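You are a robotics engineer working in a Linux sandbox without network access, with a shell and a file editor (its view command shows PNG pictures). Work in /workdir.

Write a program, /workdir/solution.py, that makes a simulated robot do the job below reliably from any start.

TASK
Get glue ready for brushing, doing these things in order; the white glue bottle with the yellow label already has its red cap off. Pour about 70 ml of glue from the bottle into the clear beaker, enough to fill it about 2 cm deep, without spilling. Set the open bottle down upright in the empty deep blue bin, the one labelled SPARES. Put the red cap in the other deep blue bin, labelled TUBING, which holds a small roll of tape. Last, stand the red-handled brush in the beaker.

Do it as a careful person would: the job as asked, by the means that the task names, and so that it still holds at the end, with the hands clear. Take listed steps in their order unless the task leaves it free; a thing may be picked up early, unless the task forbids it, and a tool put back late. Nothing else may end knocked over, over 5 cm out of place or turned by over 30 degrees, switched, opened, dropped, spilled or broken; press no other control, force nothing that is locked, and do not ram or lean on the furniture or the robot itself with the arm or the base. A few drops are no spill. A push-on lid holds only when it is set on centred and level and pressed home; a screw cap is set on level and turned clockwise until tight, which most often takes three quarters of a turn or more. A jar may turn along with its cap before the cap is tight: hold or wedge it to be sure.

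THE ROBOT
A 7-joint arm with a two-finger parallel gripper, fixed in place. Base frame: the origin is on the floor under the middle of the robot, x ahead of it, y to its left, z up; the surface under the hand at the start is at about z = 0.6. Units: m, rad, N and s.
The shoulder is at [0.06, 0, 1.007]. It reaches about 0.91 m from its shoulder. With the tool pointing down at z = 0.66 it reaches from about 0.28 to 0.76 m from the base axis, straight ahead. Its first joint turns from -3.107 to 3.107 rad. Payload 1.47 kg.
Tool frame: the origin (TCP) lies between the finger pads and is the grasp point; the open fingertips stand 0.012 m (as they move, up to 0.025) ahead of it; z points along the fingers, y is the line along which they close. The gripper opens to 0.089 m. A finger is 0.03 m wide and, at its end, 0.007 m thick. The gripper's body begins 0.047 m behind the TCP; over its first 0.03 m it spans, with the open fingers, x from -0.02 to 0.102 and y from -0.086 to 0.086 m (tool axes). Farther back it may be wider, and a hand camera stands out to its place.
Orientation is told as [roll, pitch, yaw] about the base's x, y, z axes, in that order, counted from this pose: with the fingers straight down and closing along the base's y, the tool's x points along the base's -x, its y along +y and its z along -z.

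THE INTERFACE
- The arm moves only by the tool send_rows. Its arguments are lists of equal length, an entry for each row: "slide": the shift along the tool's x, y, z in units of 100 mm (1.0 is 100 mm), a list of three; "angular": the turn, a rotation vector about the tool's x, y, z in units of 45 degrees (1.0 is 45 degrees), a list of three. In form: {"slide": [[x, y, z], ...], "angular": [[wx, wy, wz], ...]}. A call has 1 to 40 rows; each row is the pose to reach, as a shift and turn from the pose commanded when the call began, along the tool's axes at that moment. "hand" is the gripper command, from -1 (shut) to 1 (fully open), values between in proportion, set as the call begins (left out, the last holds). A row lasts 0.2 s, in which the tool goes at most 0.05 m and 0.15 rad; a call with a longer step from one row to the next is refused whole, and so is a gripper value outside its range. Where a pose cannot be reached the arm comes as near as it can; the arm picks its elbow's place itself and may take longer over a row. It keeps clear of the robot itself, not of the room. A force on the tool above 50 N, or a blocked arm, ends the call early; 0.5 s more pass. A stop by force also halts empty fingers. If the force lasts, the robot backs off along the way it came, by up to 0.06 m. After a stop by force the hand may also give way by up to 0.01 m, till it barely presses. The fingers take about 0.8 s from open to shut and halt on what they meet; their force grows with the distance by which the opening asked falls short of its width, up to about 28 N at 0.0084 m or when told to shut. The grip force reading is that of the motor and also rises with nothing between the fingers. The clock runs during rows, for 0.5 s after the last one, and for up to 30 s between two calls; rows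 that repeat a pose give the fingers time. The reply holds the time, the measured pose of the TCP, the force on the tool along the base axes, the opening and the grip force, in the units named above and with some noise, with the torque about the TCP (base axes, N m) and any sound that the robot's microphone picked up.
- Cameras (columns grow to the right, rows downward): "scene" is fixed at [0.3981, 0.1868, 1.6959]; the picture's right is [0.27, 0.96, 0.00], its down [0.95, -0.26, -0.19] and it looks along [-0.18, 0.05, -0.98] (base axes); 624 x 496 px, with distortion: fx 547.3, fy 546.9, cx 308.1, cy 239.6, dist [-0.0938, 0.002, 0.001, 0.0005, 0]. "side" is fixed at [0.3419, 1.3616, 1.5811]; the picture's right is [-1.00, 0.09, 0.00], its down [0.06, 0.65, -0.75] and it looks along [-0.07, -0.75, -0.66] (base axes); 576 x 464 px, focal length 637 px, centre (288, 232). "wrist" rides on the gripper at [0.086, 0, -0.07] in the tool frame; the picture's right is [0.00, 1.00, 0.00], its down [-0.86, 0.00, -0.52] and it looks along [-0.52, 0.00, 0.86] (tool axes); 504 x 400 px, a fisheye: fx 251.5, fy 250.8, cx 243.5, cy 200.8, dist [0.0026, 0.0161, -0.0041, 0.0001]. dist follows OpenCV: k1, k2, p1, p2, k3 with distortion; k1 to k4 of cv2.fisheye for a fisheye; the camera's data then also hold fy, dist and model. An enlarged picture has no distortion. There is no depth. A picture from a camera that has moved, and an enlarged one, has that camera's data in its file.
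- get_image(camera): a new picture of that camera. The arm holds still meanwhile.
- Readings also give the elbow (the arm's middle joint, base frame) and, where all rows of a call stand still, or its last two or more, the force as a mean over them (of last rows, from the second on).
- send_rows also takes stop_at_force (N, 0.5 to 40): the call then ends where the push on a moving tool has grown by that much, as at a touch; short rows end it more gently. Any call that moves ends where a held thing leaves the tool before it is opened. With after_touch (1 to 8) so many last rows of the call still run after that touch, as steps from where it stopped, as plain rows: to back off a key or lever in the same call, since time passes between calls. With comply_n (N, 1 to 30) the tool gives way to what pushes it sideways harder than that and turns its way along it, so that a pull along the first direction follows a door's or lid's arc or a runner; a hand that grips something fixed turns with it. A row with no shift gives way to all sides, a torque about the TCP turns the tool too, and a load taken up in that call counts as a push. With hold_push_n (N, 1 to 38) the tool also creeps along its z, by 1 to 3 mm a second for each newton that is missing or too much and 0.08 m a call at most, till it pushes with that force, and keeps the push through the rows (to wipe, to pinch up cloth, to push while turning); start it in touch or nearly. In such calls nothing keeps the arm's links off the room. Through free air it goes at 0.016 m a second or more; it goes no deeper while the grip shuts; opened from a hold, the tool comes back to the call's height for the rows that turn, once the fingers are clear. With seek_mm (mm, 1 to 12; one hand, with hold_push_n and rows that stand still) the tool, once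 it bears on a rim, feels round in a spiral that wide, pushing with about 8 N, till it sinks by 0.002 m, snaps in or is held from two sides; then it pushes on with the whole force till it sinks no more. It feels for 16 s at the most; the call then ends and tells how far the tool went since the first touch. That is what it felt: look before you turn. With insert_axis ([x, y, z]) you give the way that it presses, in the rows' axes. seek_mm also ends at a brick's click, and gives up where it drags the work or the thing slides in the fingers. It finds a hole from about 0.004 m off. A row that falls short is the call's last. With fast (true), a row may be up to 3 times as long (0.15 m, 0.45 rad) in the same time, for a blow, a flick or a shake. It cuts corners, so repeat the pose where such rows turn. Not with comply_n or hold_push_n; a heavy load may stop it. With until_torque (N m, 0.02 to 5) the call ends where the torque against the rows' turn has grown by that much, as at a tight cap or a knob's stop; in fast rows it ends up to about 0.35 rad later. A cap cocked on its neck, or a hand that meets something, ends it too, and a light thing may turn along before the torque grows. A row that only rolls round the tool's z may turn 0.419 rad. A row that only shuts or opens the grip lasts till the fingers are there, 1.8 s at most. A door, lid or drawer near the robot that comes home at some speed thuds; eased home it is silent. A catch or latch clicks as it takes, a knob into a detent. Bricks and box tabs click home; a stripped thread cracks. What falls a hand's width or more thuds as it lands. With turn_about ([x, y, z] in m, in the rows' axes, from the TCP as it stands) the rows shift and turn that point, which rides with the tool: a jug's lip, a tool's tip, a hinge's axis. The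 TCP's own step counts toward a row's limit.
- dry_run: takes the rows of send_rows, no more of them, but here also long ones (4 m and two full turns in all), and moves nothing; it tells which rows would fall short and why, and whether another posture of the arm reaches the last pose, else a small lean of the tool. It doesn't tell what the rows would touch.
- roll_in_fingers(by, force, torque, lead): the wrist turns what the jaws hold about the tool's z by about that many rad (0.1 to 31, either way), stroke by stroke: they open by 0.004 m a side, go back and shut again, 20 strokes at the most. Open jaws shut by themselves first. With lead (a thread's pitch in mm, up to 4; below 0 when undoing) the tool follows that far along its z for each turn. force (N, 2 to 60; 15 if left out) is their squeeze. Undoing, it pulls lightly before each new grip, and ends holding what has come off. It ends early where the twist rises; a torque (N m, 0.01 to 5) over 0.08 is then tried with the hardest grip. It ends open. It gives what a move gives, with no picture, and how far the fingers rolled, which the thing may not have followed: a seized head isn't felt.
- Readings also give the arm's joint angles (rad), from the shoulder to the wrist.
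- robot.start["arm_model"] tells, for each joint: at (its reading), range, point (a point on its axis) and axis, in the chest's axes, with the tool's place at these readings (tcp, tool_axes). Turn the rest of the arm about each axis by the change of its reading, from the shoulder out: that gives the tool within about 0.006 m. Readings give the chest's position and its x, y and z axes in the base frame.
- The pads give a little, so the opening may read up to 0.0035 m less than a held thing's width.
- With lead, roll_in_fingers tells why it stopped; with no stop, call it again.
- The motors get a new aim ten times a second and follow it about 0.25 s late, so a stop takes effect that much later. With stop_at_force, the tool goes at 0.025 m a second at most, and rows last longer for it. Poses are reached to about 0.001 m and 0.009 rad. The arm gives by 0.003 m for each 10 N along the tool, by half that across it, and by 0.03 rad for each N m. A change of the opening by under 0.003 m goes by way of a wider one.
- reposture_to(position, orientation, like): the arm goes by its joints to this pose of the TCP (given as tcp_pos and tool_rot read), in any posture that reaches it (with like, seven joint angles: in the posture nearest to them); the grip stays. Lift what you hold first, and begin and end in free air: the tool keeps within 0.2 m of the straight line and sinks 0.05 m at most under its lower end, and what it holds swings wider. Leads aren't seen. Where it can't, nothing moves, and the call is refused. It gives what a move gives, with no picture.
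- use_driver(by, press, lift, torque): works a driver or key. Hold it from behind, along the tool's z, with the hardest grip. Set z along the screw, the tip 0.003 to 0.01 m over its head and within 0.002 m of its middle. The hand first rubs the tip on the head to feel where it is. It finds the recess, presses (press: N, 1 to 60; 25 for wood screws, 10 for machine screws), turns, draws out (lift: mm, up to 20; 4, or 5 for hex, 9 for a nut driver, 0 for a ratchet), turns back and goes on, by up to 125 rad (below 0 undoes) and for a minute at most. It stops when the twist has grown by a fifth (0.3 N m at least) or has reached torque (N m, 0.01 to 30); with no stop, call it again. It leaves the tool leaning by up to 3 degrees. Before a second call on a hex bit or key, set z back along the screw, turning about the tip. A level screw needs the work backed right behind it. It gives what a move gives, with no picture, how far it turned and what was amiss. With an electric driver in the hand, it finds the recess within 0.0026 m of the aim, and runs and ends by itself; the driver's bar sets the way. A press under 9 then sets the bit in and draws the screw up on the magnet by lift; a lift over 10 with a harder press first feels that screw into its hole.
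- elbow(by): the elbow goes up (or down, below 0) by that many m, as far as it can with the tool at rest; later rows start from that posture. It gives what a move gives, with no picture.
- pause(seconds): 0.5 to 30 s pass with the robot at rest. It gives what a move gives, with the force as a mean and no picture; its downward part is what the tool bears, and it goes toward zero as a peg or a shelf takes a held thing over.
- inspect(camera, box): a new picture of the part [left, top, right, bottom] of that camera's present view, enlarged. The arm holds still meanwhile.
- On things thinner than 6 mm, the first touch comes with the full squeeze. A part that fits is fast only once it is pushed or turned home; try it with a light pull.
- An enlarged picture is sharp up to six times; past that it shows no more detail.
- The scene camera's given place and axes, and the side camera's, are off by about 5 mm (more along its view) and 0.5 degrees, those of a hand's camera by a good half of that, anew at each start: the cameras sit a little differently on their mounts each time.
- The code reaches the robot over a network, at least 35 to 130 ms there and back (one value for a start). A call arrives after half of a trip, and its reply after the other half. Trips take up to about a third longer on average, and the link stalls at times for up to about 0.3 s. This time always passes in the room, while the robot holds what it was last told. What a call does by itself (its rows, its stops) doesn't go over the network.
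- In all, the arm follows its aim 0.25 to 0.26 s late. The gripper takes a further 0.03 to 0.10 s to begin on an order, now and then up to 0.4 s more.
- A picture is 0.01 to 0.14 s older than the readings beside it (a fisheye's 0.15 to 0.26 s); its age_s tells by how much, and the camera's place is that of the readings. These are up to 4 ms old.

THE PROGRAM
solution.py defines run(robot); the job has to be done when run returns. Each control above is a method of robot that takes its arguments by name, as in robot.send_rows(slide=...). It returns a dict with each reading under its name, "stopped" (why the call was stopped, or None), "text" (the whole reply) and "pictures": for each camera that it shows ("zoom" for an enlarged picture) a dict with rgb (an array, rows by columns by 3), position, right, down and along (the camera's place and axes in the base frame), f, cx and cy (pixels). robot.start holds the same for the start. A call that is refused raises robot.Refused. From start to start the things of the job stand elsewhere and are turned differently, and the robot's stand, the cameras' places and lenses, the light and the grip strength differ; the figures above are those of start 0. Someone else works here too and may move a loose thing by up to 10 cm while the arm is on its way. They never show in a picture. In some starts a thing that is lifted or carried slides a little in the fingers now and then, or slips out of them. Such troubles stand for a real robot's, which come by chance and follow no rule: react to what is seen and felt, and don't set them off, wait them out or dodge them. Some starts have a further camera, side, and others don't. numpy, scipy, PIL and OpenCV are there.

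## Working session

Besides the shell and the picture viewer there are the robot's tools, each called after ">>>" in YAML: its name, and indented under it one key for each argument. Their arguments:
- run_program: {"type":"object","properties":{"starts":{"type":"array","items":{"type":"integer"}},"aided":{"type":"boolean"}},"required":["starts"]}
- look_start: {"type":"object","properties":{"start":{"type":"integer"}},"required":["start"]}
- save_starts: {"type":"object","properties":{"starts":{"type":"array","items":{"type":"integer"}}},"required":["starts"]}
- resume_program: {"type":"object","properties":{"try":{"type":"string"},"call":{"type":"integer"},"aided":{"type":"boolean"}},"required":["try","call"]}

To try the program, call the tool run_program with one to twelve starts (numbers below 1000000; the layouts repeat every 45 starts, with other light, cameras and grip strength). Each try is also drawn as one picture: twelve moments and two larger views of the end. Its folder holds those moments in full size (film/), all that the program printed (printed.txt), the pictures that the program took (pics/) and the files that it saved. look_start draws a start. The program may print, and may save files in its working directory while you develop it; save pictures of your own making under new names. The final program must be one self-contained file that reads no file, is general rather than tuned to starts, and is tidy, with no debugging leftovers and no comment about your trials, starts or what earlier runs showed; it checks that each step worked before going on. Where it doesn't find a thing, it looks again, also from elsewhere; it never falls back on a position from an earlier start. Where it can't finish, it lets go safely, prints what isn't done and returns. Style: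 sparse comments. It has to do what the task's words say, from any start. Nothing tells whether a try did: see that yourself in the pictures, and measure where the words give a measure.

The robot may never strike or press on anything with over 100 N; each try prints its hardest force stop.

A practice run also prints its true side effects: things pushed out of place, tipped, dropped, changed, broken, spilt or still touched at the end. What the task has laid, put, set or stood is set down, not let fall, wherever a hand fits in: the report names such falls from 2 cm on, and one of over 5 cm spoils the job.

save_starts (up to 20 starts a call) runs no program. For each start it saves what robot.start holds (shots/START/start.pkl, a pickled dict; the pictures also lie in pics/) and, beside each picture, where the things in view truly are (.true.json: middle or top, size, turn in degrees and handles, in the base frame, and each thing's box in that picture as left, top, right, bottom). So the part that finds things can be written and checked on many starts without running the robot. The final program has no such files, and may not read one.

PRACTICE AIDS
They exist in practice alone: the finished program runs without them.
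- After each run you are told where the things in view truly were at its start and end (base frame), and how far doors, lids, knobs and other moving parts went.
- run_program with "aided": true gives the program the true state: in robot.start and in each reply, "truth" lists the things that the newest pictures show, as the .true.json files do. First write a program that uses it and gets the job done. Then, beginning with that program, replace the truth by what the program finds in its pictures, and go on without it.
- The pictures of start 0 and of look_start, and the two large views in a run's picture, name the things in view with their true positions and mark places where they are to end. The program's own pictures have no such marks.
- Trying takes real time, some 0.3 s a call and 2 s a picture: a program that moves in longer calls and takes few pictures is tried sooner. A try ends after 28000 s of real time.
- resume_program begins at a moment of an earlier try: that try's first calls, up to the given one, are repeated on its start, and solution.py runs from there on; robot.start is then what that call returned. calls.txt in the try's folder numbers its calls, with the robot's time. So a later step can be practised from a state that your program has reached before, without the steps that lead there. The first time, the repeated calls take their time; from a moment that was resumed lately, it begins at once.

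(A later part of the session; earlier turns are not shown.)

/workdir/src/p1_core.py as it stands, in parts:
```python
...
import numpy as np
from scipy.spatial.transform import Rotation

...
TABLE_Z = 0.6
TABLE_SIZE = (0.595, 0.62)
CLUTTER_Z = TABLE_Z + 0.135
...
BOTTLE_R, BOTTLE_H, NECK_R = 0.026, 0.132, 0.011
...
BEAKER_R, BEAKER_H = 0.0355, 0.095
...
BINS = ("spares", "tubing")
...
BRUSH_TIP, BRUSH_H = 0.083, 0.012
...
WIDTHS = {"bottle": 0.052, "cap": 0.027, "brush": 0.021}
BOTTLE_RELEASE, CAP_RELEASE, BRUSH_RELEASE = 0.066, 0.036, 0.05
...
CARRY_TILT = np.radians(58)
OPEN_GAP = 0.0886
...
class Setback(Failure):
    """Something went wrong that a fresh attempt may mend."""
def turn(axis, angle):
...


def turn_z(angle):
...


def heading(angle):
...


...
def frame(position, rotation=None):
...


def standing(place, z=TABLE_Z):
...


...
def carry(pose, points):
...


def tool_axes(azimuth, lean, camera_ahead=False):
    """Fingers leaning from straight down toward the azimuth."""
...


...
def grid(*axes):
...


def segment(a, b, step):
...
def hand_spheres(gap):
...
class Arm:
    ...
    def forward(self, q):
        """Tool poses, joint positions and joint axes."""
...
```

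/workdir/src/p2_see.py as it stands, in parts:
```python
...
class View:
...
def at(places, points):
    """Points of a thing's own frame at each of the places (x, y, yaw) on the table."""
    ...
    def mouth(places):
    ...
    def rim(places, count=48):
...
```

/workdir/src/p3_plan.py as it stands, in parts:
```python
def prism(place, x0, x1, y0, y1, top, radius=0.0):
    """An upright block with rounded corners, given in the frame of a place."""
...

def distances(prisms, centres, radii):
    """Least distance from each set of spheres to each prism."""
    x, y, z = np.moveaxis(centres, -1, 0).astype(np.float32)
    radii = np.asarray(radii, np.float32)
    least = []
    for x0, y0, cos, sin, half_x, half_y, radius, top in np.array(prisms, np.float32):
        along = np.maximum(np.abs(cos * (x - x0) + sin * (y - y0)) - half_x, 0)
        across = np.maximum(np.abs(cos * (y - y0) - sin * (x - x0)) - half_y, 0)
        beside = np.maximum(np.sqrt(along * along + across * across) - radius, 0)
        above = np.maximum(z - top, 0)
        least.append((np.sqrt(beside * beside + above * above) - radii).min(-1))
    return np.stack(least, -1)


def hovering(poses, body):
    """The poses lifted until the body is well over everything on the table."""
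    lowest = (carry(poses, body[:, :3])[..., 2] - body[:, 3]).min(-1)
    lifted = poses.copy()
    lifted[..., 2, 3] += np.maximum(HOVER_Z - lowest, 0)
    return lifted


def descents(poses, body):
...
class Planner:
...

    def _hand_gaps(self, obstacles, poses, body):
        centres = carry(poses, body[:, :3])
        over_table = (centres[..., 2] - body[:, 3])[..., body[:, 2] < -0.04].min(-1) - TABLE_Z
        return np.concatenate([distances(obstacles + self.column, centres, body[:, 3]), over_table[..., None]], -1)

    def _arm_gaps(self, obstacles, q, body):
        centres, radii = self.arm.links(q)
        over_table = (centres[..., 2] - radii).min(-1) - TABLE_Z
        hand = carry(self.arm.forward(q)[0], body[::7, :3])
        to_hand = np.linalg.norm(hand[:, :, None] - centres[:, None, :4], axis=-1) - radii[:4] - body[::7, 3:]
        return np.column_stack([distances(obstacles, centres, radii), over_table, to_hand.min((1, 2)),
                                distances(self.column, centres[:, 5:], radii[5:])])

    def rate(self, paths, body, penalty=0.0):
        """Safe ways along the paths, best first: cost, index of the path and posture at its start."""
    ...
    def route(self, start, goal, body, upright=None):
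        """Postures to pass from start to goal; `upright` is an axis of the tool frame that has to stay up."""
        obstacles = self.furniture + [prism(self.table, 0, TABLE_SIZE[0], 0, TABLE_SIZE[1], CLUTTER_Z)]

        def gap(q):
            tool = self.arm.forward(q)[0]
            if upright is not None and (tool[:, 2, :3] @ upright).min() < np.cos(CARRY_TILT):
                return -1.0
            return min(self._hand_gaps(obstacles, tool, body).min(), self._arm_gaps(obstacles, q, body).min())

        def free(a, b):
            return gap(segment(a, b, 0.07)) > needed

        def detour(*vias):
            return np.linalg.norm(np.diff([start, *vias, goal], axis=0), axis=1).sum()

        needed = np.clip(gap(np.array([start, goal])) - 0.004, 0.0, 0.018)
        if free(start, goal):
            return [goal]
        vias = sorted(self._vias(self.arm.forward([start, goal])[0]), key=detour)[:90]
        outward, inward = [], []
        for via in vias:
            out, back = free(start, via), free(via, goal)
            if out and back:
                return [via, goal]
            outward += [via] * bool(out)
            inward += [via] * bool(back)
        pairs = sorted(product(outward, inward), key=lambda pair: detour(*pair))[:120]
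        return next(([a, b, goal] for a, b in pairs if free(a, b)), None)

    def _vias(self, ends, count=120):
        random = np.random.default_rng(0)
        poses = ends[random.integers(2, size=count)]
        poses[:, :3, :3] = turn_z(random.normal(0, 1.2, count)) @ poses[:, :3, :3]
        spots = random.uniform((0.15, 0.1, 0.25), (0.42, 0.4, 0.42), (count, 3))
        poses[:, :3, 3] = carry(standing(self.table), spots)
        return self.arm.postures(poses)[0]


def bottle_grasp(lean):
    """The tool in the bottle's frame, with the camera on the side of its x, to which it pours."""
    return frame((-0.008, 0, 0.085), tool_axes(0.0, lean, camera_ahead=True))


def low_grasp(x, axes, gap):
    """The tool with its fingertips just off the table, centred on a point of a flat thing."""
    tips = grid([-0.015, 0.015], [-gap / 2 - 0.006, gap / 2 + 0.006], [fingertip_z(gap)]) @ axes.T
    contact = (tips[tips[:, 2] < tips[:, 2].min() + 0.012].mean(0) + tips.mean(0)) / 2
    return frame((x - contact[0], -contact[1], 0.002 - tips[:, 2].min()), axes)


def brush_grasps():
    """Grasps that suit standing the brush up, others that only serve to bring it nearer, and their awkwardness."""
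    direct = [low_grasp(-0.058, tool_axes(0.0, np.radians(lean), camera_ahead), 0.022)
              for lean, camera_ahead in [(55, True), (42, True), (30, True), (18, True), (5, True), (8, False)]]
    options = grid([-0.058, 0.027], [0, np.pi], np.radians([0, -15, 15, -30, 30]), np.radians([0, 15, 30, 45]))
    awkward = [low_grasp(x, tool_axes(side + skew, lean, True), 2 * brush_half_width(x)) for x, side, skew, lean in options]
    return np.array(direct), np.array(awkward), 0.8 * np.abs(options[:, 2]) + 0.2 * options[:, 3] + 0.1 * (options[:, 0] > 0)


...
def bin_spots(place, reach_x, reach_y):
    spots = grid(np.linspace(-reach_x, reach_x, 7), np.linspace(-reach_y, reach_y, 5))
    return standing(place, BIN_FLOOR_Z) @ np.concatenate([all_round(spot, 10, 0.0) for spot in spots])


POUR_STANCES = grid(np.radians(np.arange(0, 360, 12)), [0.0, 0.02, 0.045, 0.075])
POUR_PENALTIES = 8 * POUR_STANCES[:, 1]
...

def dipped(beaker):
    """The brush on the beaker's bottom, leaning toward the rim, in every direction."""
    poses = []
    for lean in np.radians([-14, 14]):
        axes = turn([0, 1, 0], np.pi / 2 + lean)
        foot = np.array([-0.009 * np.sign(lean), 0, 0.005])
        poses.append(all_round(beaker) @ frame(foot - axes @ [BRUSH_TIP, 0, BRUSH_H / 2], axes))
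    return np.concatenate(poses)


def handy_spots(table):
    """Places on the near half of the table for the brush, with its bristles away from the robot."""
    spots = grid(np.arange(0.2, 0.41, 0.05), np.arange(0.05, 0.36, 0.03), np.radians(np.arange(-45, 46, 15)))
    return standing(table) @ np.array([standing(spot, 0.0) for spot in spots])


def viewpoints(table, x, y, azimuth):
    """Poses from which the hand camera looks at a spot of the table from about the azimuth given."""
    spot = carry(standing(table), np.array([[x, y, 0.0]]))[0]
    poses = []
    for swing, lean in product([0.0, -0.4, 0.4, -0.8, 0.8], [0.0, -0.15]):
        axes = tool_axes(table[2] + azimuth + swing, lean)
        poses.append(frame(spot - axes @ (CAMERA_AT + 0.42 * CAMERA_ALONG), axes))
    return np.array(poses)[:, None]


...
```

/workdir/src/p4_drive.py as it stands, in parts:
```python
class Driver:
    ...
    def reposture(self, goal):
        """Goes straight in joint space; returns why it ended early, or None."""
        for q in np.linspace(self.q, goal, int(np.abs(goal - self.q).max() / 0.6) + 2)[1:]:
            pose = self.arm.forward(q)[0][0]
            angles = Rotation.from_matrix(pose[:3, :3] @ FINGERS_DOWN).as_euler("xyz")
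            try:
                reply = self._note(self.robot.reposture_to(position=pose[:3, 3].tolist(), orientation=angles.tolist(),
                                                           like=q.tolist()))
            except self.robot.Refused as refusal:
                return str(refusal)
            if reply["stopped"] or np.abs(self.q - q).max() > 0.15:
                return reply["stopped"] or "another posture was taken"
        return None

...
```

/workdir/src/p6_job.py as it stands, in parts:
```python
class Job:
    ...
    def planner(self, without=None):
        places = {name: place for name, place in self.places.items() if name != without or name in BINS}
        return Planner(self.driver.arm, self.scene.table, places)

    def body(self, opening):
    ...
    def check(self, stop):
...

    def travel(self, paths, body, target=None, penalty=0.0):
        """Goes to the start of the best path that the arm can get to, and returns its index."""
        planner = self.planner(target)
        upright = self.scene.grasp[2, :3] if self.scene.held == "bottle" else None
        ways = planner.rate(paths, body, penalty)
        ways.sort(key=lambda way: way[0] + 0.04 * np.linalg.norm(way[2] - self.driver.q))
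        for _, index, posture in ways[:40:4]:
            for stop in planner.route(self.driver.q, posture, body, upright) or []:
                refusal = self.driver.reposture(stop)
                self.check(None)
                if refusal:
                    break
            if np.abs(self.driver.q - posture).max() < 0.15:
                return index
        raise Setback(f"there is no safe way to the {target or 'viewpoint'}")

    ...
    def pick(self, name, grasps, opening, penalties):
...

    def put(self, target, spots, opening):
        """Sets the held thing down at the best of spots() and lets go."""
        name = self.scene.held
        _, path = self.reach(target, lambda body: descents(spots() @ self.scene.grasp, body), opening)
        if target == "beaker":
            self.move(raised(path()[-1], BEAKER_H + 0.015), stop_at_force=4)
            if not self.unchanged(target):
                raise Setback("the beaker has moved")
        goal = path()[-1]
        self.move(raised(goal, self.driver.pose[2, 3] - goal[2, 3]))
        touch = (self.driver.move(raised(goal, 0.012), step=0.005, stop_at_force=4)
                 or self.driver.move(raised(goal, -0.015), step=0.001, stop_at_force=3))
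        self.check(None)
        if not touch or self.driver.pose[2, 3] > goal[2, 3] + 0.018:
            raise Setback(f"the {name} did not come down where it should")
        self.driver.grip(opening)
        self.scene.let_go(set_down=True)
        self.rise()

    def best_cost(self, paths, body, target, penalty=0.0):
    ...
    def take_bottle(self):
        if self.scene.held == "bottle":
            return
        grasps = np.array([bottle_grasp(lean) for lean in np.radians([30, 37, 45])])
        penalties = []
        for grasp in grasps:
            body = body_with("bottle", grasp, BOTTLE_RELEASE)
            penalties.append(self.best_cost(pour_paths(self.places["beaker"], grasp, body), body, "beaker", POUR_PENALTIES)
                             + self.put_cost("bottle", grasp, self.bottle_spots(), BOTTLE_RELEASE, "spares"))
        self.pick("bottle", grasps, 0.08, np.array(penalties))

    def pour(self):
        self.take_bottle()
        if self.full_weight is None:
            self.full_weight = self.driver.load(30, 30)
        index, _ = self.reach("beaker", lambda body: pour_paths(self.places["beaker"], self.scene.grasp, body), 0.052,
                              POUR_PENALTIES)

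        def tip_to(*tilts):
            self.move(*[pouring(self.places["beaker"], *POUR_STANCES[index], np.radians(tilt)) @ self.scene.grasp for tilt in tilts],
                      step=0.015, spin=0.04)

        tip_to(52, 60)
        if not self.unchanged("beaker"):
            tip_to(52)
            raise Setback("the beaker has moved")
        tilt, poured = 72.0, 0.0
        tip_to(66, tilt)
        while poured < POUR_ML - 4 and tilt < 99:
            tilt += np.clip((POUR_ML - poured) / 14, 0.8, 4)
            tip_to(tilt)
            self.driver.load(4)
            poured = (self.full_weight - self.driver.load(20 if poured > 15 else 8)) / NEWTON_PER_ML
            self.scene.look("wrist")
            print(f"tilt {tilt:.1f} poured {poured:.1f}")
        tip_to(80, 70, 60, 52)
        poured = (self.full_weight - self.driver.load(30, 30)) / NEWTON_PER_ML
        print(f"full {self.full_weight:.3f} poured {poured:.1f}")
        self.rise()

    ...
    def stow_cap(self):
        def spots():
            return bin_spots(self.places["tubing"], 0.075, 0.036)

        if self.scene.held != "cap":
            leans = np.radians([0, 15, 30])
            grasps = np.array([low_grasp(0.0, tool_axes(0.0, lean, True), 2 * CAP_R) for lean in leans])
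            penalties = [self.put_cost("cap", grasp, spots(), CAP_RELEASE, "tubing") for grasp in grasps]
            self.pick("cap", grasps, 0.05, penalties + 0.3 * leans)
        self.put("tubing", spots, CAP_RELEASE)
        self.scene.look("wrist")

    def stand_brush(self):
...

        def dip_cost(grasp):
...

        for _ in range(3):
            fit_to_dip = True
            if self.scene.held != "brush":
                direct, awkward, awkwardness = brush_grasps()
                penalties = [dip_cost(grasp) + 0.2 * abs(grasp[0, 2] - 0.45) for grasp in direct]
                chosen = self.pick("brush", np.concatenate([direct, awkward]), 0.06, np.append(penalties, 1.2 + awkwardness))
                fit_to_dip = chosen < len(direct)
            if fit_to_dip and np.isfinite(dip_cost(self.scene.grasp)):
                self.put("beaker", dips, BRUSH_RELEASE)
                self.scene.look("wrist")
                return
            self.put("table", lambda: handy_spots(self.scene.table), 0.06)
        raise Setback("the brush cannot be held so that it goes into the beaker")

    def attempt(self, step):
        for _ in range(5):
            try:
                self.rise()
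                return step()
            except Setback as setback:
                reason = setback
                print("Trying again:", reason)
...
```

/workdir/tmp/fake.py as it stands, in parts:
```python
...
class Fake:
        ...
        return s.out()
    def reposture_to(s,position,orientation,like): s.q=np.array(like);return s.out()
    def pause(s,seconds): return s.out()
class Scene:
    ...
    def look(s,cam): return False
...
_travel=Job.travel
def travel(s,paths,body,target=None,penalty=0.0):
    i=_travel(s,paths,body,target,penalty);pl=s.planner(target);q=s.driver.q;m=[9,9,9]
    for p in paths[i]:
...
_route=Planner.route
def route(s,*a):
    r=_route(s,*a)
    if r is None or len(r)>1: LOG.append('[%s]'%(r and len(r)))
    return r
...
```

View /workdir/tmp/m.png

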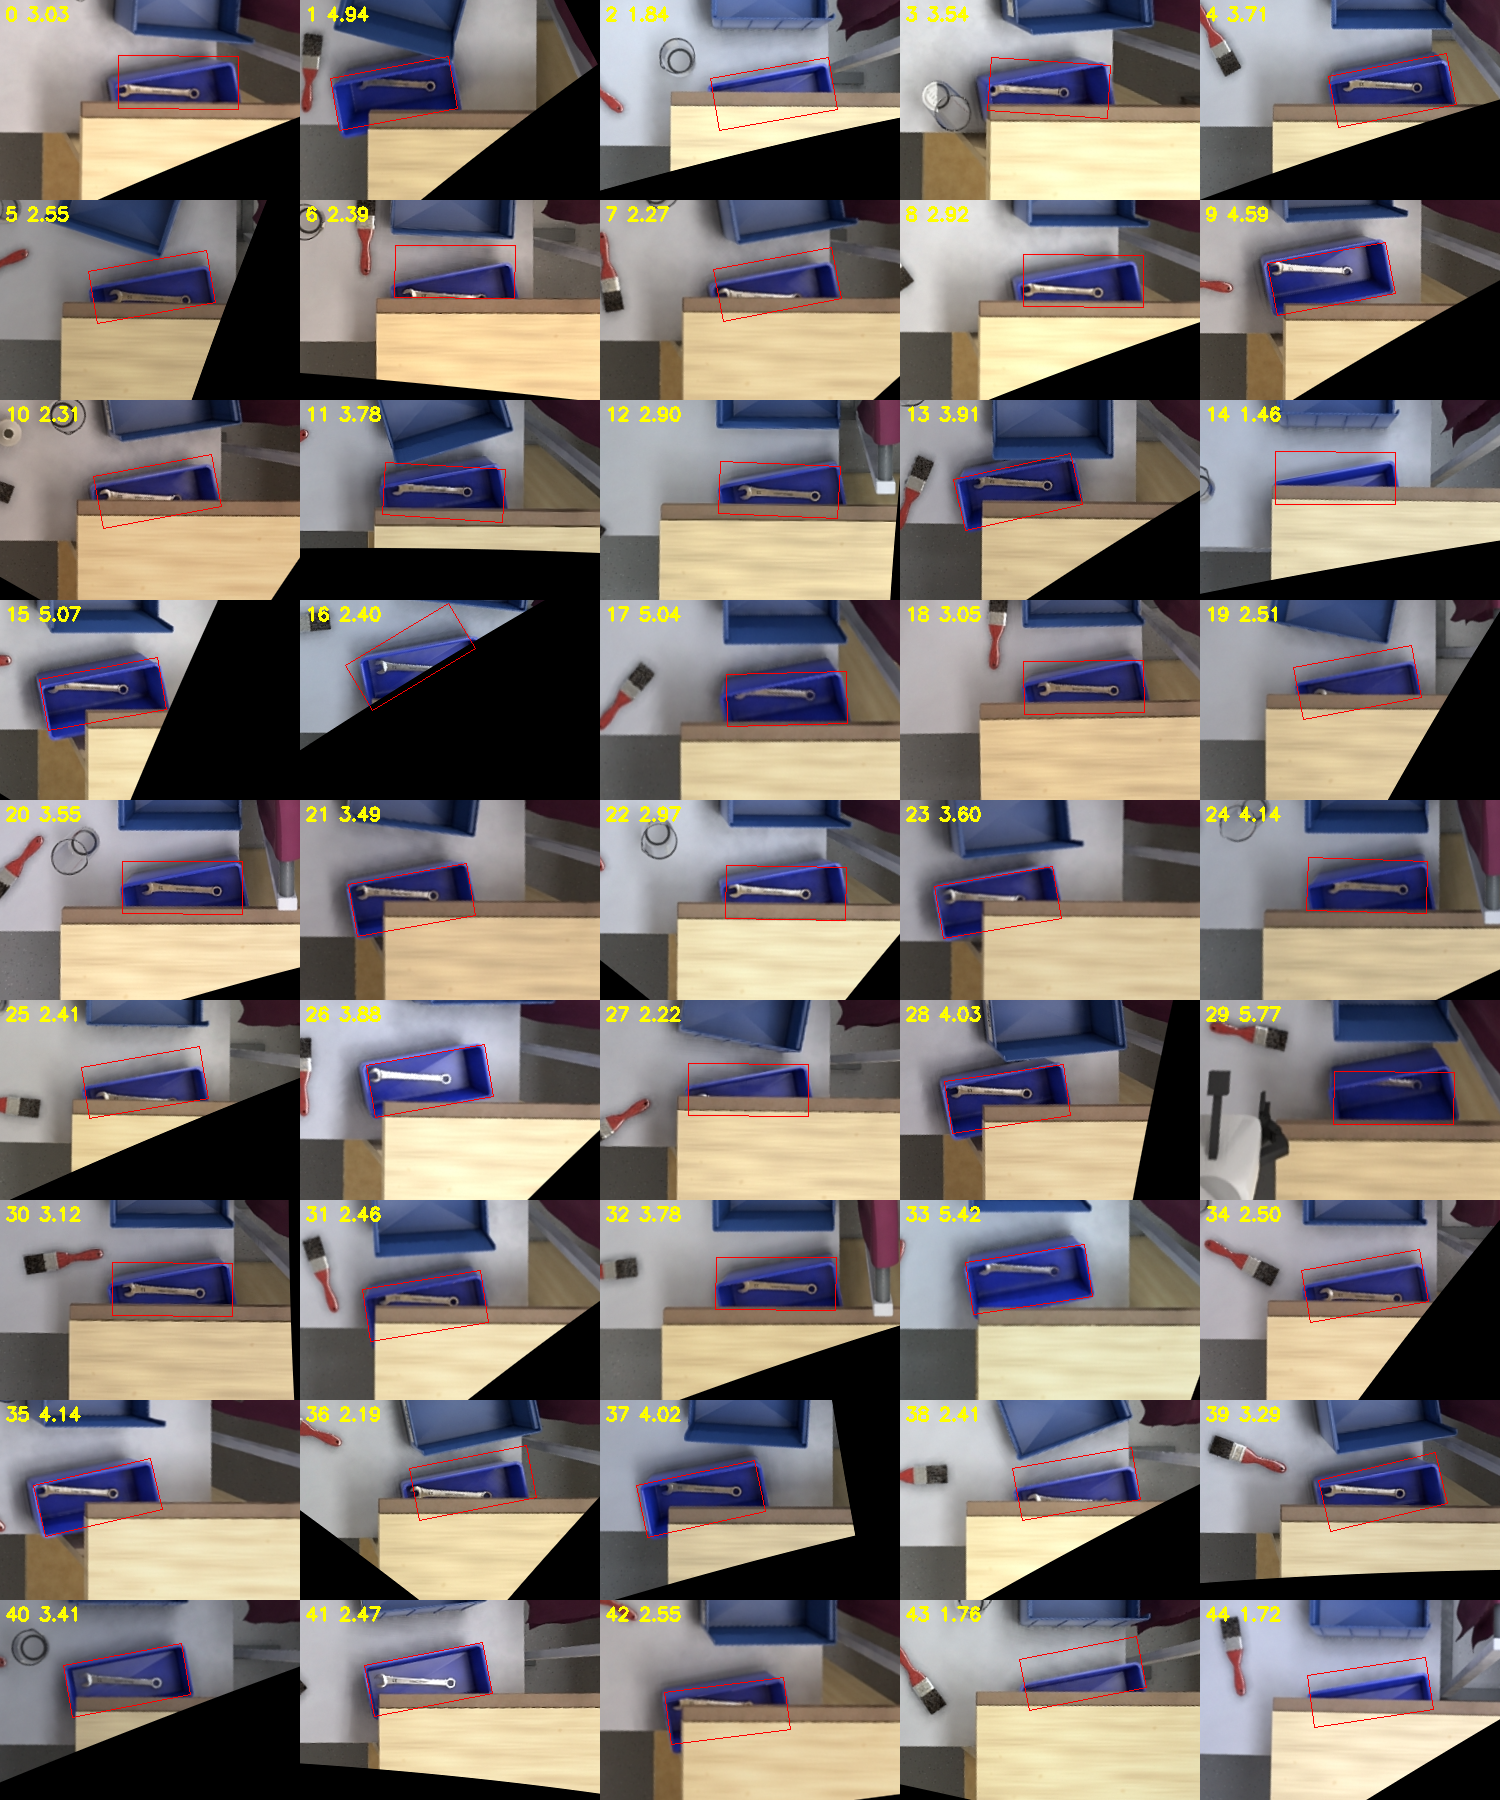

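```bash
cd /workdir; export OMP_NUM_THREADS=1 OPENBLAS_NUM_THREADS=1; python - <<'EOF'
def sub(f,a,b,c=1):
    s=open(f).read();assert a in s,(f,a);open(f,'w').write(s.replace(a,b,c))
def cut(f,a,b,new):
    s=open(f).read();i=s.index(a);j=s.index(b,i) if b else len(s);open(f,'w').write(s[:i]+new+s[j:])
P='src/p3_plan.py';J='src/p6_job.py'
cut(P,'def distances(','def hovering','''def distances(prisms, centres, radii):
    """Least signed distance from each set of spheres to each prism."""
    def signed(a, b):
        return np.sqrt(np.maximum(a, 0) ** 2 + np.maximum(b, 0) ** 2) + np.minimum(np.maximum(a, b), 0)

    x, y, z = np.ascontiguousarray(np.moveaxis(centres, -1, 0), np.float32)
    radii = np.asarray(radii, np.float32)
    least = []
    for x0, y0, cos, sin, half_x, half_y, radius, top in np.array(prisms, np.float32):
        dx, dy = x - x0, y - y0
        beside = signed(np.abs(cos * dx + sin * dy) - half_x, np.abs(cos * dy - sin * dx) - half_y) - radius
        least.append((signed(beside, z - top) - radii).min(-1))
    return np.stack(least, -1)


''')
cut(P,'        def gap(q):','        if free(start, goal)','''        def gaps(q):
            tool = self.arm.forward(q)[0]
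            tilt = np.arccos((tool[:, 2, :3] @ upright).clip(-1, 1)) if upright is not None else np.zeros(len(q))
            return np.column_stack([self._hand_gaps(obstacles, tool, body), self._arm_gaps(obstacles, q, body),
                                    CARRY_TILT - tilt]).min(0)

        def free(a, b):
            return (gaps(segment(a, b, 0.07)) > needed).all()

        def detour(*vias):
            return np.linalg.norm(np.diff([start, *vias, goal], axis=0), axis=1).sum()

        needed = np.minimum(gaps(np.array([start, goal])) - 0.003, 0.02)
''')
cut(P,'def bottle_grasp','def low_grasp','''def bottle_grasp(lean):
    """The tool in the bottle's frame, with the camera on the side of its x and the palm clear of the mouth."""
    return frame((-0.008, 0, np.interp(lean, [0.3, 0.55], [0.092, 0.085])), tool_axes(0.0, lean, camera_ahead=True))


''')
sub(P,'''    direct = [low_grasp(-0.058, tool_axes(0.0, np.radians(lean), camera_ahead), 0.022)
              for lean, camera_ahead in [(55, True), (42, True), (30, True), (18, True), (5, True), (8, False)]]''',
'''    direct = [low_grasp(-0.058, tool_axes(0.0, lean), 0.022) for lean in np.radians([8, 16, 24, 32])]''')
cut(P,'POUR_STANCES =','def dipped','''# Where the bottle points, how it is rolled about its axis, and how much higher than needed it is held.
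POUR_STANCES = grid(np.radians(np.arange(0, 360, 15)), np.radians([0, -35, 35, -70, 70]), [0.0, 0.02, 0.045, 0.075])
POUR_PENALTIES = 0.15 * np.abs(POUR_STANCES[:, 1]) + 8 * POUR_STANCES[:, 2]


def pouring(beaker, azimuth, roll, extra_height, tilt):
    """The bottle with its lip over the beaker's middle and its side clear of the rim."""
    axes = turn_z(azimuth) @ turn([0, 1, 0], tilt)
    height = (0.03 + 0.033 * np.cos(tilt)) / np.sin(tilt) + extra_height
    lip = np.array([beaker[0], beaker[1], TABLE_Z + BEAKER_H + height]) - 0.003 * heading(azimuth)
    return frame(lip - axes @ [NECK_R - 0.002, 0, BOTTLE_H], axes @ turn_z(roll))


def pour_paths(beaker, grasp, body):
    tilts = np.radians([40, 52, 64, 76, 88, 99])
    paths = np.array([[pouring(beaker, *stance, tilt) for tilt in tilts] for stance in POUR_STANCES]) @ grasp
    return np.concatenate([hovering(paths[:, :1], body), paths], 1)


''')
cut(P,'def handy_spots','def viewpoints','''def handy_spots(table):
    spots = grid(np.arange(0.12, 0.41, 0.055), np.arange(0.05, 0.34, 0.045), np.radians(np.arange(0, 360, 30)))
    tips = at(spots, np.array([[-BRUSH_TIP, 0, 0], [BRUSH_TIP, 0, 0]]))
    return standing(table) @ np.array([standing(spot, 0.0) for spot in spots[tips[..., 1].min(1) > 0.025]])


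''')
sub(P,'''    spots = grid(np.linspace(-reach_x, reach_x, 7), np.linspace(-reach_y, reach_y, 5))''','''    spots = grid(np.linspace(-reach_x, reach_x, 7), np.linspace(-reach_y, reach_y, 7))''')
sub(J,'''        places = {name: place for name, place in self.places.items() if name != without or name in BINS}
''','''        places = {name: place for name, place in self.places.items() if name != without}
''')
cut(J,'    def travel(','        upright =','''    def travel(self, paths, body, target=None, penalty=0.0):
        """Goes to the start of the best path that the arm can get to, and returns its index."""
        touched = target in WIDTHS or self.scene.held == "brush"
        planner = self.planner(target if touched else None)
''')
sub(J,'np.radians([30, 37, 45])','np.radians([18, 30, 42])')
sub(J,'''self.best_cost(pour_paths(self.places["beaker"], grasp, body), body, "beaker", POUR_PENALTIES)''','''self.best_cost(pour_paths(self.places["beaker"], grasp, body), body, None, POUR_PENALTIES)''')
sub(J,'BOTTLE_RELEASE, "spares"))','BOTTLE_RELEASE, None))')
sub(J,'CAP_RELEASE, "tubing") for','CAP_RELEASE, None) for')
sub(J,'def put(self, target, spots, opening):','def put(self, target, spots, opening, penalty=0.0):')
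sub(J,'self.scene.grasp, body), opening)','self.scene.grasp, body), opening, penalty)')
cut(J,'        for _ in range(3):\n            fit_to','        raise Setback("the brush cannot','''        direct, awkward, awkwardness = brush_grasps()
        for _ in range(3):
            costs = np.array([dip_cost(grasp) for grasp in direct]) + 0.3 * np.abs(direct[:, 0, 2] - 0.4)
            fit_to_dip = True
            if self.scene.held != "brush":
                penalties = np.append(costs, costs.min() + 1.0 + awkwardness)
                fit_to_dip = self.pick("brush", np.concatenate([direct, awkward]), 0.06, penalties) < len(direct)
            if fit_to_dip and np.isfinite(dip_cost(self.scene.grasp)):
                self.put("beaker", dips, BRUSH_RELEASE)
                self.scene.look("wrist")
                return
            spots, hand = handy_spots(self.scene.table), hand_spheres(0.06)
            later = np.full(len(spots), 5.0)
            paths = descents((spots[:, None] @ direct).reshape(-1, 4, 4), hand)
            for cost, index, _ in self.planner().rate(paths, hand, np.tile(costs, len(spots)))[::-1]:
                later[index // len(direct)] = cost
            self.put("table", lambda: spots, 0.06, later)
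''')
sub(J,'tip_to(52, 60)','tip_to(40, 52, 60)')
sub(J,'tip_to(80, 70, 60, 52)','tip_to(80, 70, 60, 50, 40)')
EOF
(python tmp/fake.py 'range(0,45,2)' > tmp/o1.txt 2>&1 &  python tmp/fake.py 'range(1,45,2)' > tmp/o2.txt 2>&1; wait); sort -n tmp/o1.txt tmp/o2.txt | sed 's/None([^)]*) bott([^)]*) //; s/cap L-0/cap L0/' | cut -c1-260
```

```text
0 bottle L30 beak(25,75,0.70) spar(20,79,0.98) cap(6,113,0.27) cap L15 tubi(26,64,0.59) brus(72,159,0.34) brush L-0 tabl(72,136,0.93) brus(49,122,0.43) brush L24 [2] beak(63,128,0.37) n107 t17
1 bottle L30 beak(63,73,0.67) spar(30,65,1.00) cap(69,94,0.29) cap L0 tubi(24,113,0.28) brus(8,92,0.29) brush L-13 [2] tabl(34,102,0.57) brus(49,91,0.27) brush L24 [2] beak(130,124,0.69) n107 t17
2 bottle L18 beak(40,66,0.40) [2] spar(67,115,0.48) [2] cap(69,98,0.15) cap L0 tubi(24,67,0.40) brus(69,167,0.48) brush L-15 tabl(69,141,0.63) brus(49,145,0.50) brush L24 [2] beak(29,149,0.67) n102 t20
3 bottle L18 beak(4,78,0.20) spar(37,59,1.03) cap(69,73,0.19) cap L0 tubi(24,86,0.57) brus(49,143,0.70) brush L24 [2] beak(16,141,0.47) n86 t10
4 bottle L18 beak(54,77,0.54) [2] spar(29,96,1.00) [2] cap(22,57,0.16) cap L0 tubi(24,66,0.63) brus(49,123,0.42) brush L24 [2] beak(123,64,0.44) n98 t16
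5 bottle L30 beak(40,91,0.81) spar(21,113,0.94) [2] cap(63,81,0.23) cap L0 [2] tubi(24,85,0.71) brus(19,73,0.36) brush L29 tabl(61,104,0.41) brus(49,131,0.51) brush L24 [2] beak(93,118,0.51) n116 t17
6 bottle L18 beak(31,97,0.57) spar(40,63,1.05) cap(69,74,0.20) cap L0 tubi(24,86,0.58) brus(5,88,0.87) brush L-13 tabl(69,116,0.39) brus(37,146,0.73) brush L24 [2] beak(120,122,0.66) n102 t18
7 bottle L30 beak(38,100,0.58) spar(55,104,0.33) [2] cap(64,79,0.24) cap L15 tubi(26,115,0.38) brus(41,136,0.33) brush L24 [2] beak(84,104,0.39) n94 t18
8 bottle L18 beak(29,118,0.74) [2] spar(29,103,0.97) cap(64,129,0.30) cap L15 tubi(26,84,0.53) brus(49,142,0.88) brush L24 [2] beak(66,62,0.36) n93 t14
9 bottle L30 beak(41,58,0.60) spar(24,89,0.81) cap(40,60,0.25) cap L15 tubi(26,66,0.45) brus(45,106,0.30) brush L-44 !there is no safe way to the table! !there is no safe way to the table! !there is no safe way to the table! !there is no safe way to the table!
10 bottle L18 [2] beak(53,78,0.54) spar(48,106,0.98) cap(38,104,0.29) cap L15 tubi(26,84,0.65) brus(49,100,0.35) brush L24 [2] beak(48,66,0.49) n92 t10
11 bottle L18 beak(24,67,0.24) spar(54,122,0.90) cap(49,107,0.31) cap L15 tubi(26,83,0.47) brus(49,95,0.86) brush L24 [3] beak(36,97,0.40) n92 t13
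12 bottle L18 beak(35,84,0.25) spar(59,104,0.60) cap(18,106,0.26) cap L15 tubi(26,66,0.36) brus(49,94,0.44) brush L24 [2] beak(88,102,0.30) n96 t16
13 bottle L30 beak(54,76,0.80) spar(44,76,0.96) cap(69,86,0.25) cap L0 tubi(24,58,0.56) brus(13,56,0.21) brush L-29 [2] tabl(34,96,0.54) [2] brus(29,137,0.45) brush L8 [2] beak(90,85,0.47) n100 t16
14 bottle L18 beak(68,74,0.34) [2] spar(67,104,0.34) [2] cap(47,82,0.15) cap L0 tubi(24,67,0.48) brus(72,109,0.36) brush L8 [2] beak(113,112,0.63) n90 t14
15 bottle L18 beak(54,56,0.71) [2] spar(29,67,0.86) cap(69,89,0.27) cap L0 tubi(24,107,0.29) brus(42,70,0.17) brush L-27 tabl(11,94,0.48) brus(29,82,0.28) brush L16 beak(118,101,0.45) n112 t17
16 bottle L30 beak(34,80,0.50) spar(42,108,0.33) [2] cap(39,59,0.25) cap L15 tubi(26,65,0.44) brus(49,118,0.70) brush L24 [2] beak(46,46,0.30) n95 t15
17 bottle L18 beak(54,93,0.66) spar(59,74,0.41) cap(43,110,0.15) cap L0 tubi(24,66,0.54) brus(26,111,0.28) brush L-15 tabl(69,106,0.44) brus(49,123,0.43) brush L24 [2] beak(154,118,0.47) n108 t19
18 bottle L30 [2] beak(74,119,0.14) [None] [None] [None] [None] [None] [None] [None] [None] [None] [None] !there is no safe way to the spares! [None] [None] [None] [None] [None] [None] [None] [None] [None] [None] !there is no safe way to the spares! [None] [No
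19 bottle L18 beak(49,81,0.39) [2] spar(63,82,0.38) cap(37,110,0.15) cap L0 tubi(24,66,0.59) brus(21,143,0.71) brush L8 [2] beak(126,117,0.66) n92 t12
20 bottle L18 beak(49,65,0.49) [2] spar(62,109,0.46) [2] cap(62,86,0.15) cap L0 tubi(24,67,0.46) brus(12,132,0.63) brush L8 [2] beak(44,152,0.57) n87 t14
21 bottle L30 beak(30,76,0.75) [2] spar(75,144,0.45) cap(68,84,0.25) cap L15 tubi(22,62,0.21) brus(32,124,0.73) brush L0 tabl(46,89,0.26) brus(63,98,0.34) brush L16 beak(130,99,0.35) n112 t17
22 bottle L18 beak(67,51,0.49) [2] spar(33,95,0.73) cap(69,76,0.23) cap L0 tubi(24,83,0.89) brus(37,141,0.41) brush L-15 tabl(70,129,0.58) brus(49,147,0.75) brush L24 [2] beak(74,108,0.86) n103 t21
23 bottle L30 beak(64,78,0.70) spar(42,79,0.92) cap(69,93,0.28) cap L0 tubi(19,65,0.52) brus(15,114,0.08) brush L8 [2] beak(59,82,0.43) n87 t10
24 bottle L18 beak(68,59,0.80) spar(59,77,0.55) cap(51,110,0.15) cap L0 tubi(24,67,0.51) brus(49,89,0.63) brush L24 [2] beak(98,111,0.54) n91 t20
25 bottle L30 beak(69,88,0.69) [2] spar(61,118,0.49) [2] cap(46,87,0.29) cap L15 tubi(26,65,0.41) brus(70,149,0.21) brush L15 tabl(31,133,0.67) brus(49,148,0.33) brush L24 [2] beak(96,106,0.37) n107 t18
26 bottle L18 beak(46,93,0.44) [2] spar(58,74,0.43) cap(69,128,0.18) cap L0 tubi(24,87,0.27) [2] brus(16,86,0.33) brush L-45 !there is no safe way to the table! !there is no safe way to the table! !there is no safe way to the table! !there is no safe way to th
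27 bottle L18 beak(36,60,0.25) spar(80,84,0.54) cap(20,83,0.29) cap L15 tubi(26,65,0.43) brus(38,70,0.36) brush L29 tabl(61,127,0.34) brus(49,122,0.40) brush L24 [2] beak(126,95,0.40) n113 t22
28 bottle L30 beak(74,74,0.85) spar(45,108,0.98) [2] cap(69,93,0.17) cap L0 tubi(24,84,0.48) brus(69,113,0.32) brush L-15 tabl(31,133,0.30) brus(24,111,0.87) brush L8 [2] beak(66,78,0.25) n106 t17
29 bottle L30 beak(74,156,0.61) spar(46,94,0.47) [2] cap(68,116,0.31) cap L15 tubi(26,67,0.42) brus(37,111,0.96) brush L24 [2] beak(154,163,0.38) n90 t17
30 bottle L18 beak(54,95,0.37) [2] spar(67,116,0.49) [2] cap(69,99,0.16) cap L0 tubi(24,66,0.39) brus(24,125,0.34) brush L-0 tabl(67,139,0.88) brus(49,112,0.80) brush L24 [2] beak(75,119,0.73) n104 t25
31 bottle L18 [2] beak(35,89,0.57) [2] spar(43,78,0.99) cap(63,100,0.32) cap L0 tubi(24,100,0.54) brus(56,106,0.33) brush L-15 [2] tabl(32,106,0.48) brus(43,131,0.46) brush L24 [2] beak(154,118,0.45) n110 t22
32 bottle L18 beak(52,84,0.44) [2] spar(29,88,0.91) cap(26,114,0.17) cap L0 tubi(24,52,0.37) [2] brus(61,101,0.36) brush L-29 !there is no safe way to the table! !there is no safe way to the table! !there is no safe way to the table! !there is no safe way to t
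33 bottle L30 beak(74,98,0.64) [2] spar(68,127,0.45) [2] cap(64,87,0.36) cap L15 tubi(26,67,0.33) brus(49,92,0.38) brush L24 [2] beak(44,82,0.39) n91 t24
34 bottle L18 beak(54,54,0.60) [2] spar(29,93,0.97) cap(38,126,0.26) cap L15 tubi(26,84,0.69) brus(15,117,0.80) brush L8 [2] beak(77,91,0.45) n96 t27
35 bottle L18 beak(20,113,0.66) spar(29,59,0.66) cap(69,87,0.20) cap L0 tubi(26,98,0.22) brus(61,118,0.22) brush L-29 tabl(39,86,0.31) brus(20,146,0.67) brush L24 [2] beak(32,131,0.45) n116 t21
36 bottle L30 beak(36,75,0.43) spar(37,61,0.75) cap(44,130,0.31) cap L15 tubi(26,73,0.38) brus(35,125,0.72) brush L8 [2] beak(82,148,0.44) n91 t35
37 bottle L30 beak(52,64,0.75) spar(22,104,0.95) [2] cap(69,99,0.17) cap L0 tubi(24,84,0.27) brus(14,109,0.34) brush L8 [2] beak(65,64,0.35) n99 t17
38 bottle L30 [2] beak(26,84,0.69) [2] spar(39,57,0.76) cap(42,129,0.29) cap L15 tubi(26,84,0.64) brus(72,161,0.15) brush L8 [2] beak(41,102,0.32) n96 t13
39 bottle L30 [2] beak(74,75,0.69) [2] spar(24,96,0.81) cap(67,77,0.22) cap L0 tubi(24,83,0.87) brus(22,106,0.19) brush L-15 tabl(41,126,0.66) brus(43,106,0.80) brush L24 [2] beak(75,102,0.72) n103 t17
40 bottle L30 [2] beak(36,70,0.71) [2] spar(69,138,0.40) cap(68,81,0.29) cap L15 tubi(19,64,0.18) brus(30,145,0.54) brush L0 tabl(71,141,0.63) brus(49,154,0.58) brush L24 [2] beak(49,166,0.69) n105 t18
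41 bottle L30 beak(72,95,0.74) [2] spar(79,135,0.33) [2] cap(64,85,0.32) cap L15 tubi(26,67,0.33) brus(24,98,0.86) brush L24 [2] beak(98,107,0.43) n96 t20
42 bottle L18 beak(54,129,0.29) spar(31,68,0.99) cap(69,106,0.34) cap L0 tubi(24,102,0.55) brus(38,120,0.41) brush L16 [2] beak(74,124,0.58) n86 t26
43 bottle L30 beak(19,101,0.44) spar(43,86,0.49) [2] cap(46,116,0.32) cap L15 tubi(26,72,0.41) brus(49,114,0.39) brush L24 [2] beak(62,106,0.43) n88 t19
44 bottle L18 beak(49,82,0.51) [2] spar(67,109,0.40) [2] cap(53,79,0.15) cap L0 tubi(24,66,0.49) brus(20,124,0.30) brush L-0 tabl(64,120,0.84) brus(49,131,0.77) brush L24 [2] beak(154,130,0.76) n106 t37
```

```bash
cd /workdir; export OMP_NUM_THREADS=1 OPENBLAS_NUM_THREADS=1; cat > tmp/ed.py <<'EOF'
C='/workdir/src/p1_core.py';S='/workdir/src/p2_see.py';P='/workdir/src/p3_plan.py';D='/workdir/src/p4_drive.py';W='/workdir/src/p5_scene.py';J='/workdir/src/p6_job.py'
def sub(f,a,b,c=1):
    s=open(f).read();assert a in s,(f,a);open(f,'w').write(s.replace(a,b,c))
def cut(f,a,b,new):
    s=open(f).read();i=s.index(a);j=s.index(b,i) if b else len(s);open(f,'w').write(s[:i]+new+s[j:])
EOF
python - <<'EOF'
exec(open('tmp/ed.py').read())
cut(P,'    def _hand_gaps','    def _arm_gaps','''    def _hand_gaps(self, obstacles, poses, body):
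        bulk = hand_spheres(OPEN_GAP)[hand_spheres(OPEN_GAP)[:, 2] < -0.04]
        over_table = (carry(poses, bulk[:, :3])[..., 2] - bulk[:, 3]).min(-1) - TABLE_Z
        return np.column_stack([distances(obstacles + self.column, carry(poses, body[:, :3]), body[:, 3]), over_table])

''')
cut(P,'    def route(','    def _vias','''    def route(self, start, ways, body, upright=None):
        """The best of the rated ways that can be got to, and the postures to pass on the way there.

        `upright` is an axis of the tool frame that has to stay up."""
        obstacles = self.furniture + [prism(self.table, 0, TABLE_SIZE[0], 0, TABLE_SIZE[1], CLUTTER_Z)]

        def gaps(q):
            tool = self.arm.forward(q)[0]
            tilt = np.arccos((tool[:, 2, :3] @ upright).clip(-1, 1)) if upright is not None else np.zeros(len(q))
            return np.column_stack([self._hand_gaps(obstacles, tool, body), self._arm_gaps(obstacles, q, body),
                                    CARRY_TILT - tilt])

        @lru_cache(maxsize=None)
        def free(a, b):
            along = gaps(segment(nodes[a], nodes[b], 0.07))
            return (along > np.minimum(along[[0, -1]].min(0) - 0.003, 0.02)).all()

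        goals = []
        for way in ways[:600]:
            if len(goals) < 30 and all(np.abs(way[2] - other[2]).max() > 0.3 for other in goals):
                goals.append(way)
        if not goals:
            return None, []
        costs, indices, postures = map(np.array, zip(*goals))
        vias = self._vias(self.arm.forward([start, start, start, *postures[:3]])[0])
        nodes = np.vstack([start, postures, vias[gaps(vias).min(1) > 0.025]])
        length = np.linalg.norm(nodes[:, None] - nodes, axis=-1)
        weight = 0.03 + 0.025 * length + 0.004 * length ** 2
        for _ in range(400):
            total, parent = dijkstra(weight, indices=0, return_predecessors=True)
            chain = [1 + int(np.argmin(total[1:len(costs) + 1] + costs))]
            if not np.isfinite(total[chain[0]]):
                break
            while chain[0]:
                chain.insert(0, parent[chain[0]])
            blocked = next((edge for edge in zip(chain, chain[1:]) if not free(*edge)), None)
            if blocked is None:
                return indices[chain[-1] - 1], nodes[chain[1:]]
            weight[blocked] = np.inf
        return None, []

''')
sub(P,'def _vias(self, ends, count=120)','def _vias(self, ends, count=70)')
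sub(P,'random.integers(2, size=count)','random.integers(len(ends), size=count)')
sub(C,'from scipy.spatial','from scipy.sparse.csgraph import dijkstra\nfrom scipy.spatial')
cut(J,'        ways = planner.rate(paths, body, penalty)\n        ways.sort','        raise Setback(f"there is no safe','''        ways = planner.rate(paths, body, penalty)
        for _ in range(4):
            index, postures = planner.route(self.driver.q, ways, body, upright)
            if index is None:
                break
            hitch = self.driver.reposture(postures)
            self.check(None)
            if not hitch:
                return index
            ways = [way for way in ways if np.abs(way[2] - postures[-1]).max() > 0.5]
''')
cut(D,'    def reposture','            pose = self.arm','''    def reposture(self, postures):
        """Goes straight in joint space through the postures; returns why it ended early, or None."""
        legs = [np.linspace(a, b, int(np.abs(b - a).max() / 0.6) + 2)[1:] for a, b in zip([self.q, *postures], postures)]
        for q in np.vstack(legs):
''')
sub('tmp/fake.py','pl=s.planner(target);','pl=s.planner(target if target in WIDTHS or s.scene.held=="brush" else None);')
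sub('tmp/fake.py',"if r is None or len(r)>1: LOG.append('[%s]'%(r and len(r)))","if len(r[1])!=1: LOG.append('[%s]'%len(r[1]))")
EOF
(python tmp/fake.py 'range(0,45,2)' > tmp/o1.txt 2>&1 &  python tmp/fake.py 'range(1,45,2)' > tmp/o2.txt 2>&1; wait); sort -n tmp/o1.txt tmp/o2.txt | sed 's/None([^)]*) bott([^)]*) //; s/cap L-0/cap L0/; s/,[0-9]*,0\./,./g; s/bottle //; s/cap L/L/; s/brush L/L/g' | cut -c1-200
```

```text
Still running in the background as job /tmp/bash_jobs.1000/1a67c0e4ca1d (pid 2291).
```

```bash
cd /workdir; sleep 60; sort -n tmp/o1.txt tmp/o2.txt | sed 's/None([^)]*) bott([^)]*) //; s/cap L-0/cap L0/; s/,[0-9]*,0\./,./g; s/bottle //; s/cap L/L/; s/brush L/L/g' | cut -c1-200; ps aux | grep fake
```

```text
0 L30 beak(10,.70) spar(15,.98) cap(6,.27) L15 tubi(9,.59) brus(71,.34) L-0 tabl(71,.94) brus(49,.63) L24 [2] beak(65,.40) n108 t36
1 L30 beak(10,.67) spar(15,65,1.00) cap(71,.29) L0 tubi(8,.28) brus(8,.29) L-13 tabl(21,.30) brus(32,.81) L24 [2] beak(81,.65) n105 t32
2 L18 beak(38,.40) spar(26,.49) cap(71,.15) L0 tubi(8,.40) brus(69,.48) L-15 tabl(69,.63) brus(49,.50) L24 [2] beak(46,.50) n101 t47
3 L18 beak(4,.20) spar(28,56,1.02) cap(60,.23) L0 tubi(8,.57) brus(49,.70) L24 [2] beak(16,.47) n90 t31
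4 L18 beak(8,.54) [2] spar(29,.97) cap(22,.16) L0 tubi(8,.35) brus(49,.83) L24 [2] beak(144,.32) n97 t22
5 L30 beak(10,.64) spar(15,52,1.01) cap(66,.23) L0 [2] tubi(8,.71) brus(19,.36) L29 tabl(61,.41) brus(49,.36) L24 beak(93,.51) n117 t29
6 L18 beak(8,.57) spar(30,63,1.05) cap(71,.23) L0 tubi(8,.58) brus(5,.87) L-13 tabl(69,.39) brus(37,.73) L24 [2] beak(126,.71) n105 t30
7 L30 beak(10,.58) spar(15,.33) [2] cap(64,.24) L15 tubi(9,.38) brus(41,.33) L24 [2] beak(84,.39) n94 t24
8 L18 beak(8,.74) [2] spar(29,.97) cap(64,.30) L15 tubi(9,.53) [2] brus(49,.88) L24 [2] beak(66,.36) n94 t33
9 L30 beak(10,.60) spar(15,.81) cap(40,.25) L15 tubi(9,.45) brus(45,.30) L-44 [2] tabl(32,.60) [2] brus(49,.47) L24 beak(97,.37) n114 t33
10 L18 beak(38,.61) spar(26,.33) cap(38,.16) L0 tubi(8,.58) brus(49,.35) L24 [2] beak(48,.49) n91 t16
11 L18 beak(24,.24) spar(30,.90) cap(49,.31) L15 tubi(9,.47) brus(49,.86) L24 beak(30,.34) n90 t27
12 L18 beak(15,.25) spar(30,.35) cap(18,.26) L15 tubi(9,.36) brus(49,.44) L24 [2] beak(88,.30) n97 t33
13 L30 beak(10,.80) spar(15,.96) cap(71,.25) L0 tubi(8,.56) brus(13,.21) L-29 tabl(61,.24) brus(29,.89) L24 [2] beak(65,.58) n106 t20
14 L18 beak(38,.34) spar(28,.41) cap(60,.15) L0 tubi(8,.48) brus(72,.36) L8 beak(106,.61) n91 t17
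15 L18 beak(8,.71) [2] spar(29,.86) cap(71,.27) L0 tubi(8,.29) brus(42,.17) L-27 tabl(54,.48) brus(29,.28) L16 beak(118,.45) n113 t31
16 L30 beak(10,.51) spar(15,.33) [2] cap(34,.27) L15 tubi(9,.44) brus(49,.70) L24 beak(45,.39) n95 t29
17 L18 beak(8,.66) spar(28,.41) cap(43,.15) L0 tubi(8,.54) brus(26,.28) L-15 tabl(69,.44) brus(49,.43) L24 [2] beak(154,.61) n109 t35
18 L30 beak(10,.39) spar(15,.53) [2] cap(64,.24) L15 tubi(9,.40) brus(12,.39) L15 tabl(57,.49) [2] brus(49,.55) L24 beak(154,.48) n112 t44
19 L18 beak(8,.39) [2] spar(28,.38) cap(37,.15) L0 tubi(8,.59) brus(21,.71) L8 [2] beak(126,.66) n92 t24
20 L18 beak(38,.49) spar(26,.52) cap(60,.15) L0 tubi(8,.46) brus(12,.63) L8 [2] beak(44,.57) n87 t15
21 L30 beak(10,.75) [2] spar(15,.45) cap(69,.25) L15 tubi(9,.21) brus(32,.73) L0 tabl(46,.26) brus(63,.34) L16 beak(130,.35) n113 t29
22 L18 beak(38,.49) spar(28,.75) cap(71,.23) L0 tubi(8,.89) brus(37,.41) L-15 tabl(70,.58) brus(49,.75) L24 [2] beak(69,.59) n102 t19
23 L30 beak(10,.64) spar(15,.92) cap(71,.28) L0 tubi(8,.52) brus(15,.08) L8 [2] beak(59,.43) n85 t15
24 L18 beak(38,.53) spar(28,.43) cap(51,.15) L0 tubi(8,.51) brus(49,.63) L24 beak(93,.47) n90 t18
25 L30 beak(10,.69) [2] spar(15,.49) [2] cap(39,.27) L15 tubi(9,.41) brus(70,.21) L15 tabl(31,.67) brus(49,.33) L24 [2] beak(92,.40) n106 t25
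26 L18 beak(8,.44) [2] spar(26,.43) cap(71,.18) L0 tubi(8,.27) [2] brus(16,.33) L-45 tabl(45,.47) [2] brus(49,.89) L24 [2] beak(80,.76) n112 t19
27 L18 beak(8,.25) spar(28,.42) cap(20,.29) L15 tubi(9,.43) brus(38,.36) L29 tabl(61,.34) brus(49,.40) L24 beak(92,.42) n113 t20
28 L30 beak(10,.77) spar(15,.98) [2] cap(71,.17) L0 tubi(8,.48) brus(69,.32) L-15 tabl(31,.30) brus(24,.87) L8 [2] beak(101,.40) n108 t19
29 L30 beak(10,.61) spar(15,.47) [2] cap(61,.25) L15 tubi(9,.47) brus(37,.96) L24 [2] beak(154,.38) n92 t21
30 L18 beak(8,.37) [2] spar(30,.49) cap(71,.16) L0 tubi(8,.39) brus(24,.34) L-0 tabl(67,.88) brus(49,.80) L24 beak(150,.84) n106 t18
31 L18 beak(38,.60) spar(26,.99) cap(56,.32) L0 tubi(8,.54) brus(56,.33) L-15 tabl(69,.33) brus(28,.88) L24 beak(142,.48) n103 t16
32 L18 beak(8,.44) [2] spar(29,.91) cap(26,.17) L0 tubi(8,.37) brus(70,.20) L-15 tabl(70,.76) brus(49,.63) L24 [2] beak(66,.28) n107 t35
33 L30 beak(10,.63) [2] spar(15,.45) cap(62,.26) L15 tubi(9,.33) brus(49,.38) L24 [2] beak(61,.37) n90 t28
34 L18 beak(8,.80) [2] spar(29,.97) cap(38,.26) L15 tubi(9,.69) [2] brus(15,.80) L8 [2] beak(80,.32) n96 t22
35 L18 beak(20,.66) spar(29,.66) cap(71,.20) L0 tubi(8,.20) brus(45,.36) L-44 [2] tabl(26,.42) [2] brus(24,.38) L8 beak(32,.37) n117 t31
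36 L30 beak(10,.43) spar(15,.75) cap(44,.31) L15 tubi(9,.38) brus(35,.72) L8 [2] beak(82,.44) n91 t34
37 L30 beak(10,.70) spar(15,.95) [2] cap(71,.17) L0 [2] tubi(8,.27) brus(14,.34) L8 [2] beak(65,.35) n99 t34
38 L30 [2] beak(10,.69) spar(15,.85) cap(42,.29) L15 tubi(9,.64) brus(72,.15) L8 [2] beak(39,.49) n95 t22
39 L18 beak(8,.57) spar(26,.67) cap(65,.22) L0 tubi(8,.87) brus(22,.19) L-15 tabl(63,.64) brus(49,.77) L24 [2] beak(92,.69) n102 t28
40 L30 beak(10,.71) [2] spar(15,.40) cap(69,.25) L15 tubi(9,.18) brus(30,.54) L0 tabl(71,.63) brus(49,.58) L24 [2] beak(49,.69) n105 t38
41 L30 beak(10,.74) [2] spar(15,.33) cap(63,.26) L15 tubi(9,.33) [2] brus(24,.86) L24 [2] beak(98,.43) n96 t27
42 L18 beak(8,.29) spar(26,.99) cap(71,.34) L0 tubi(8,.55) brus(38,.41) L16 beak(144,.66) n87 t19
43 L30 beak(10,.44) spar(15,.49) [2] cap(61,.32) L15 tubi(9,.40) brus(49,.44) L24 beak(59,.50) n92 t23
44 L18 beak(8,.51) spar(28,.42) cap(55,.15) L0 tubi(8,.49) brus(20,.30) L-0 tabl(64,.84) brus(49,.77) L24 [2] beak(107,.79) n106 t28
agent     2323  0.0  0.0   4320  2644 ?        S    18:08   0:00 grep fake
```

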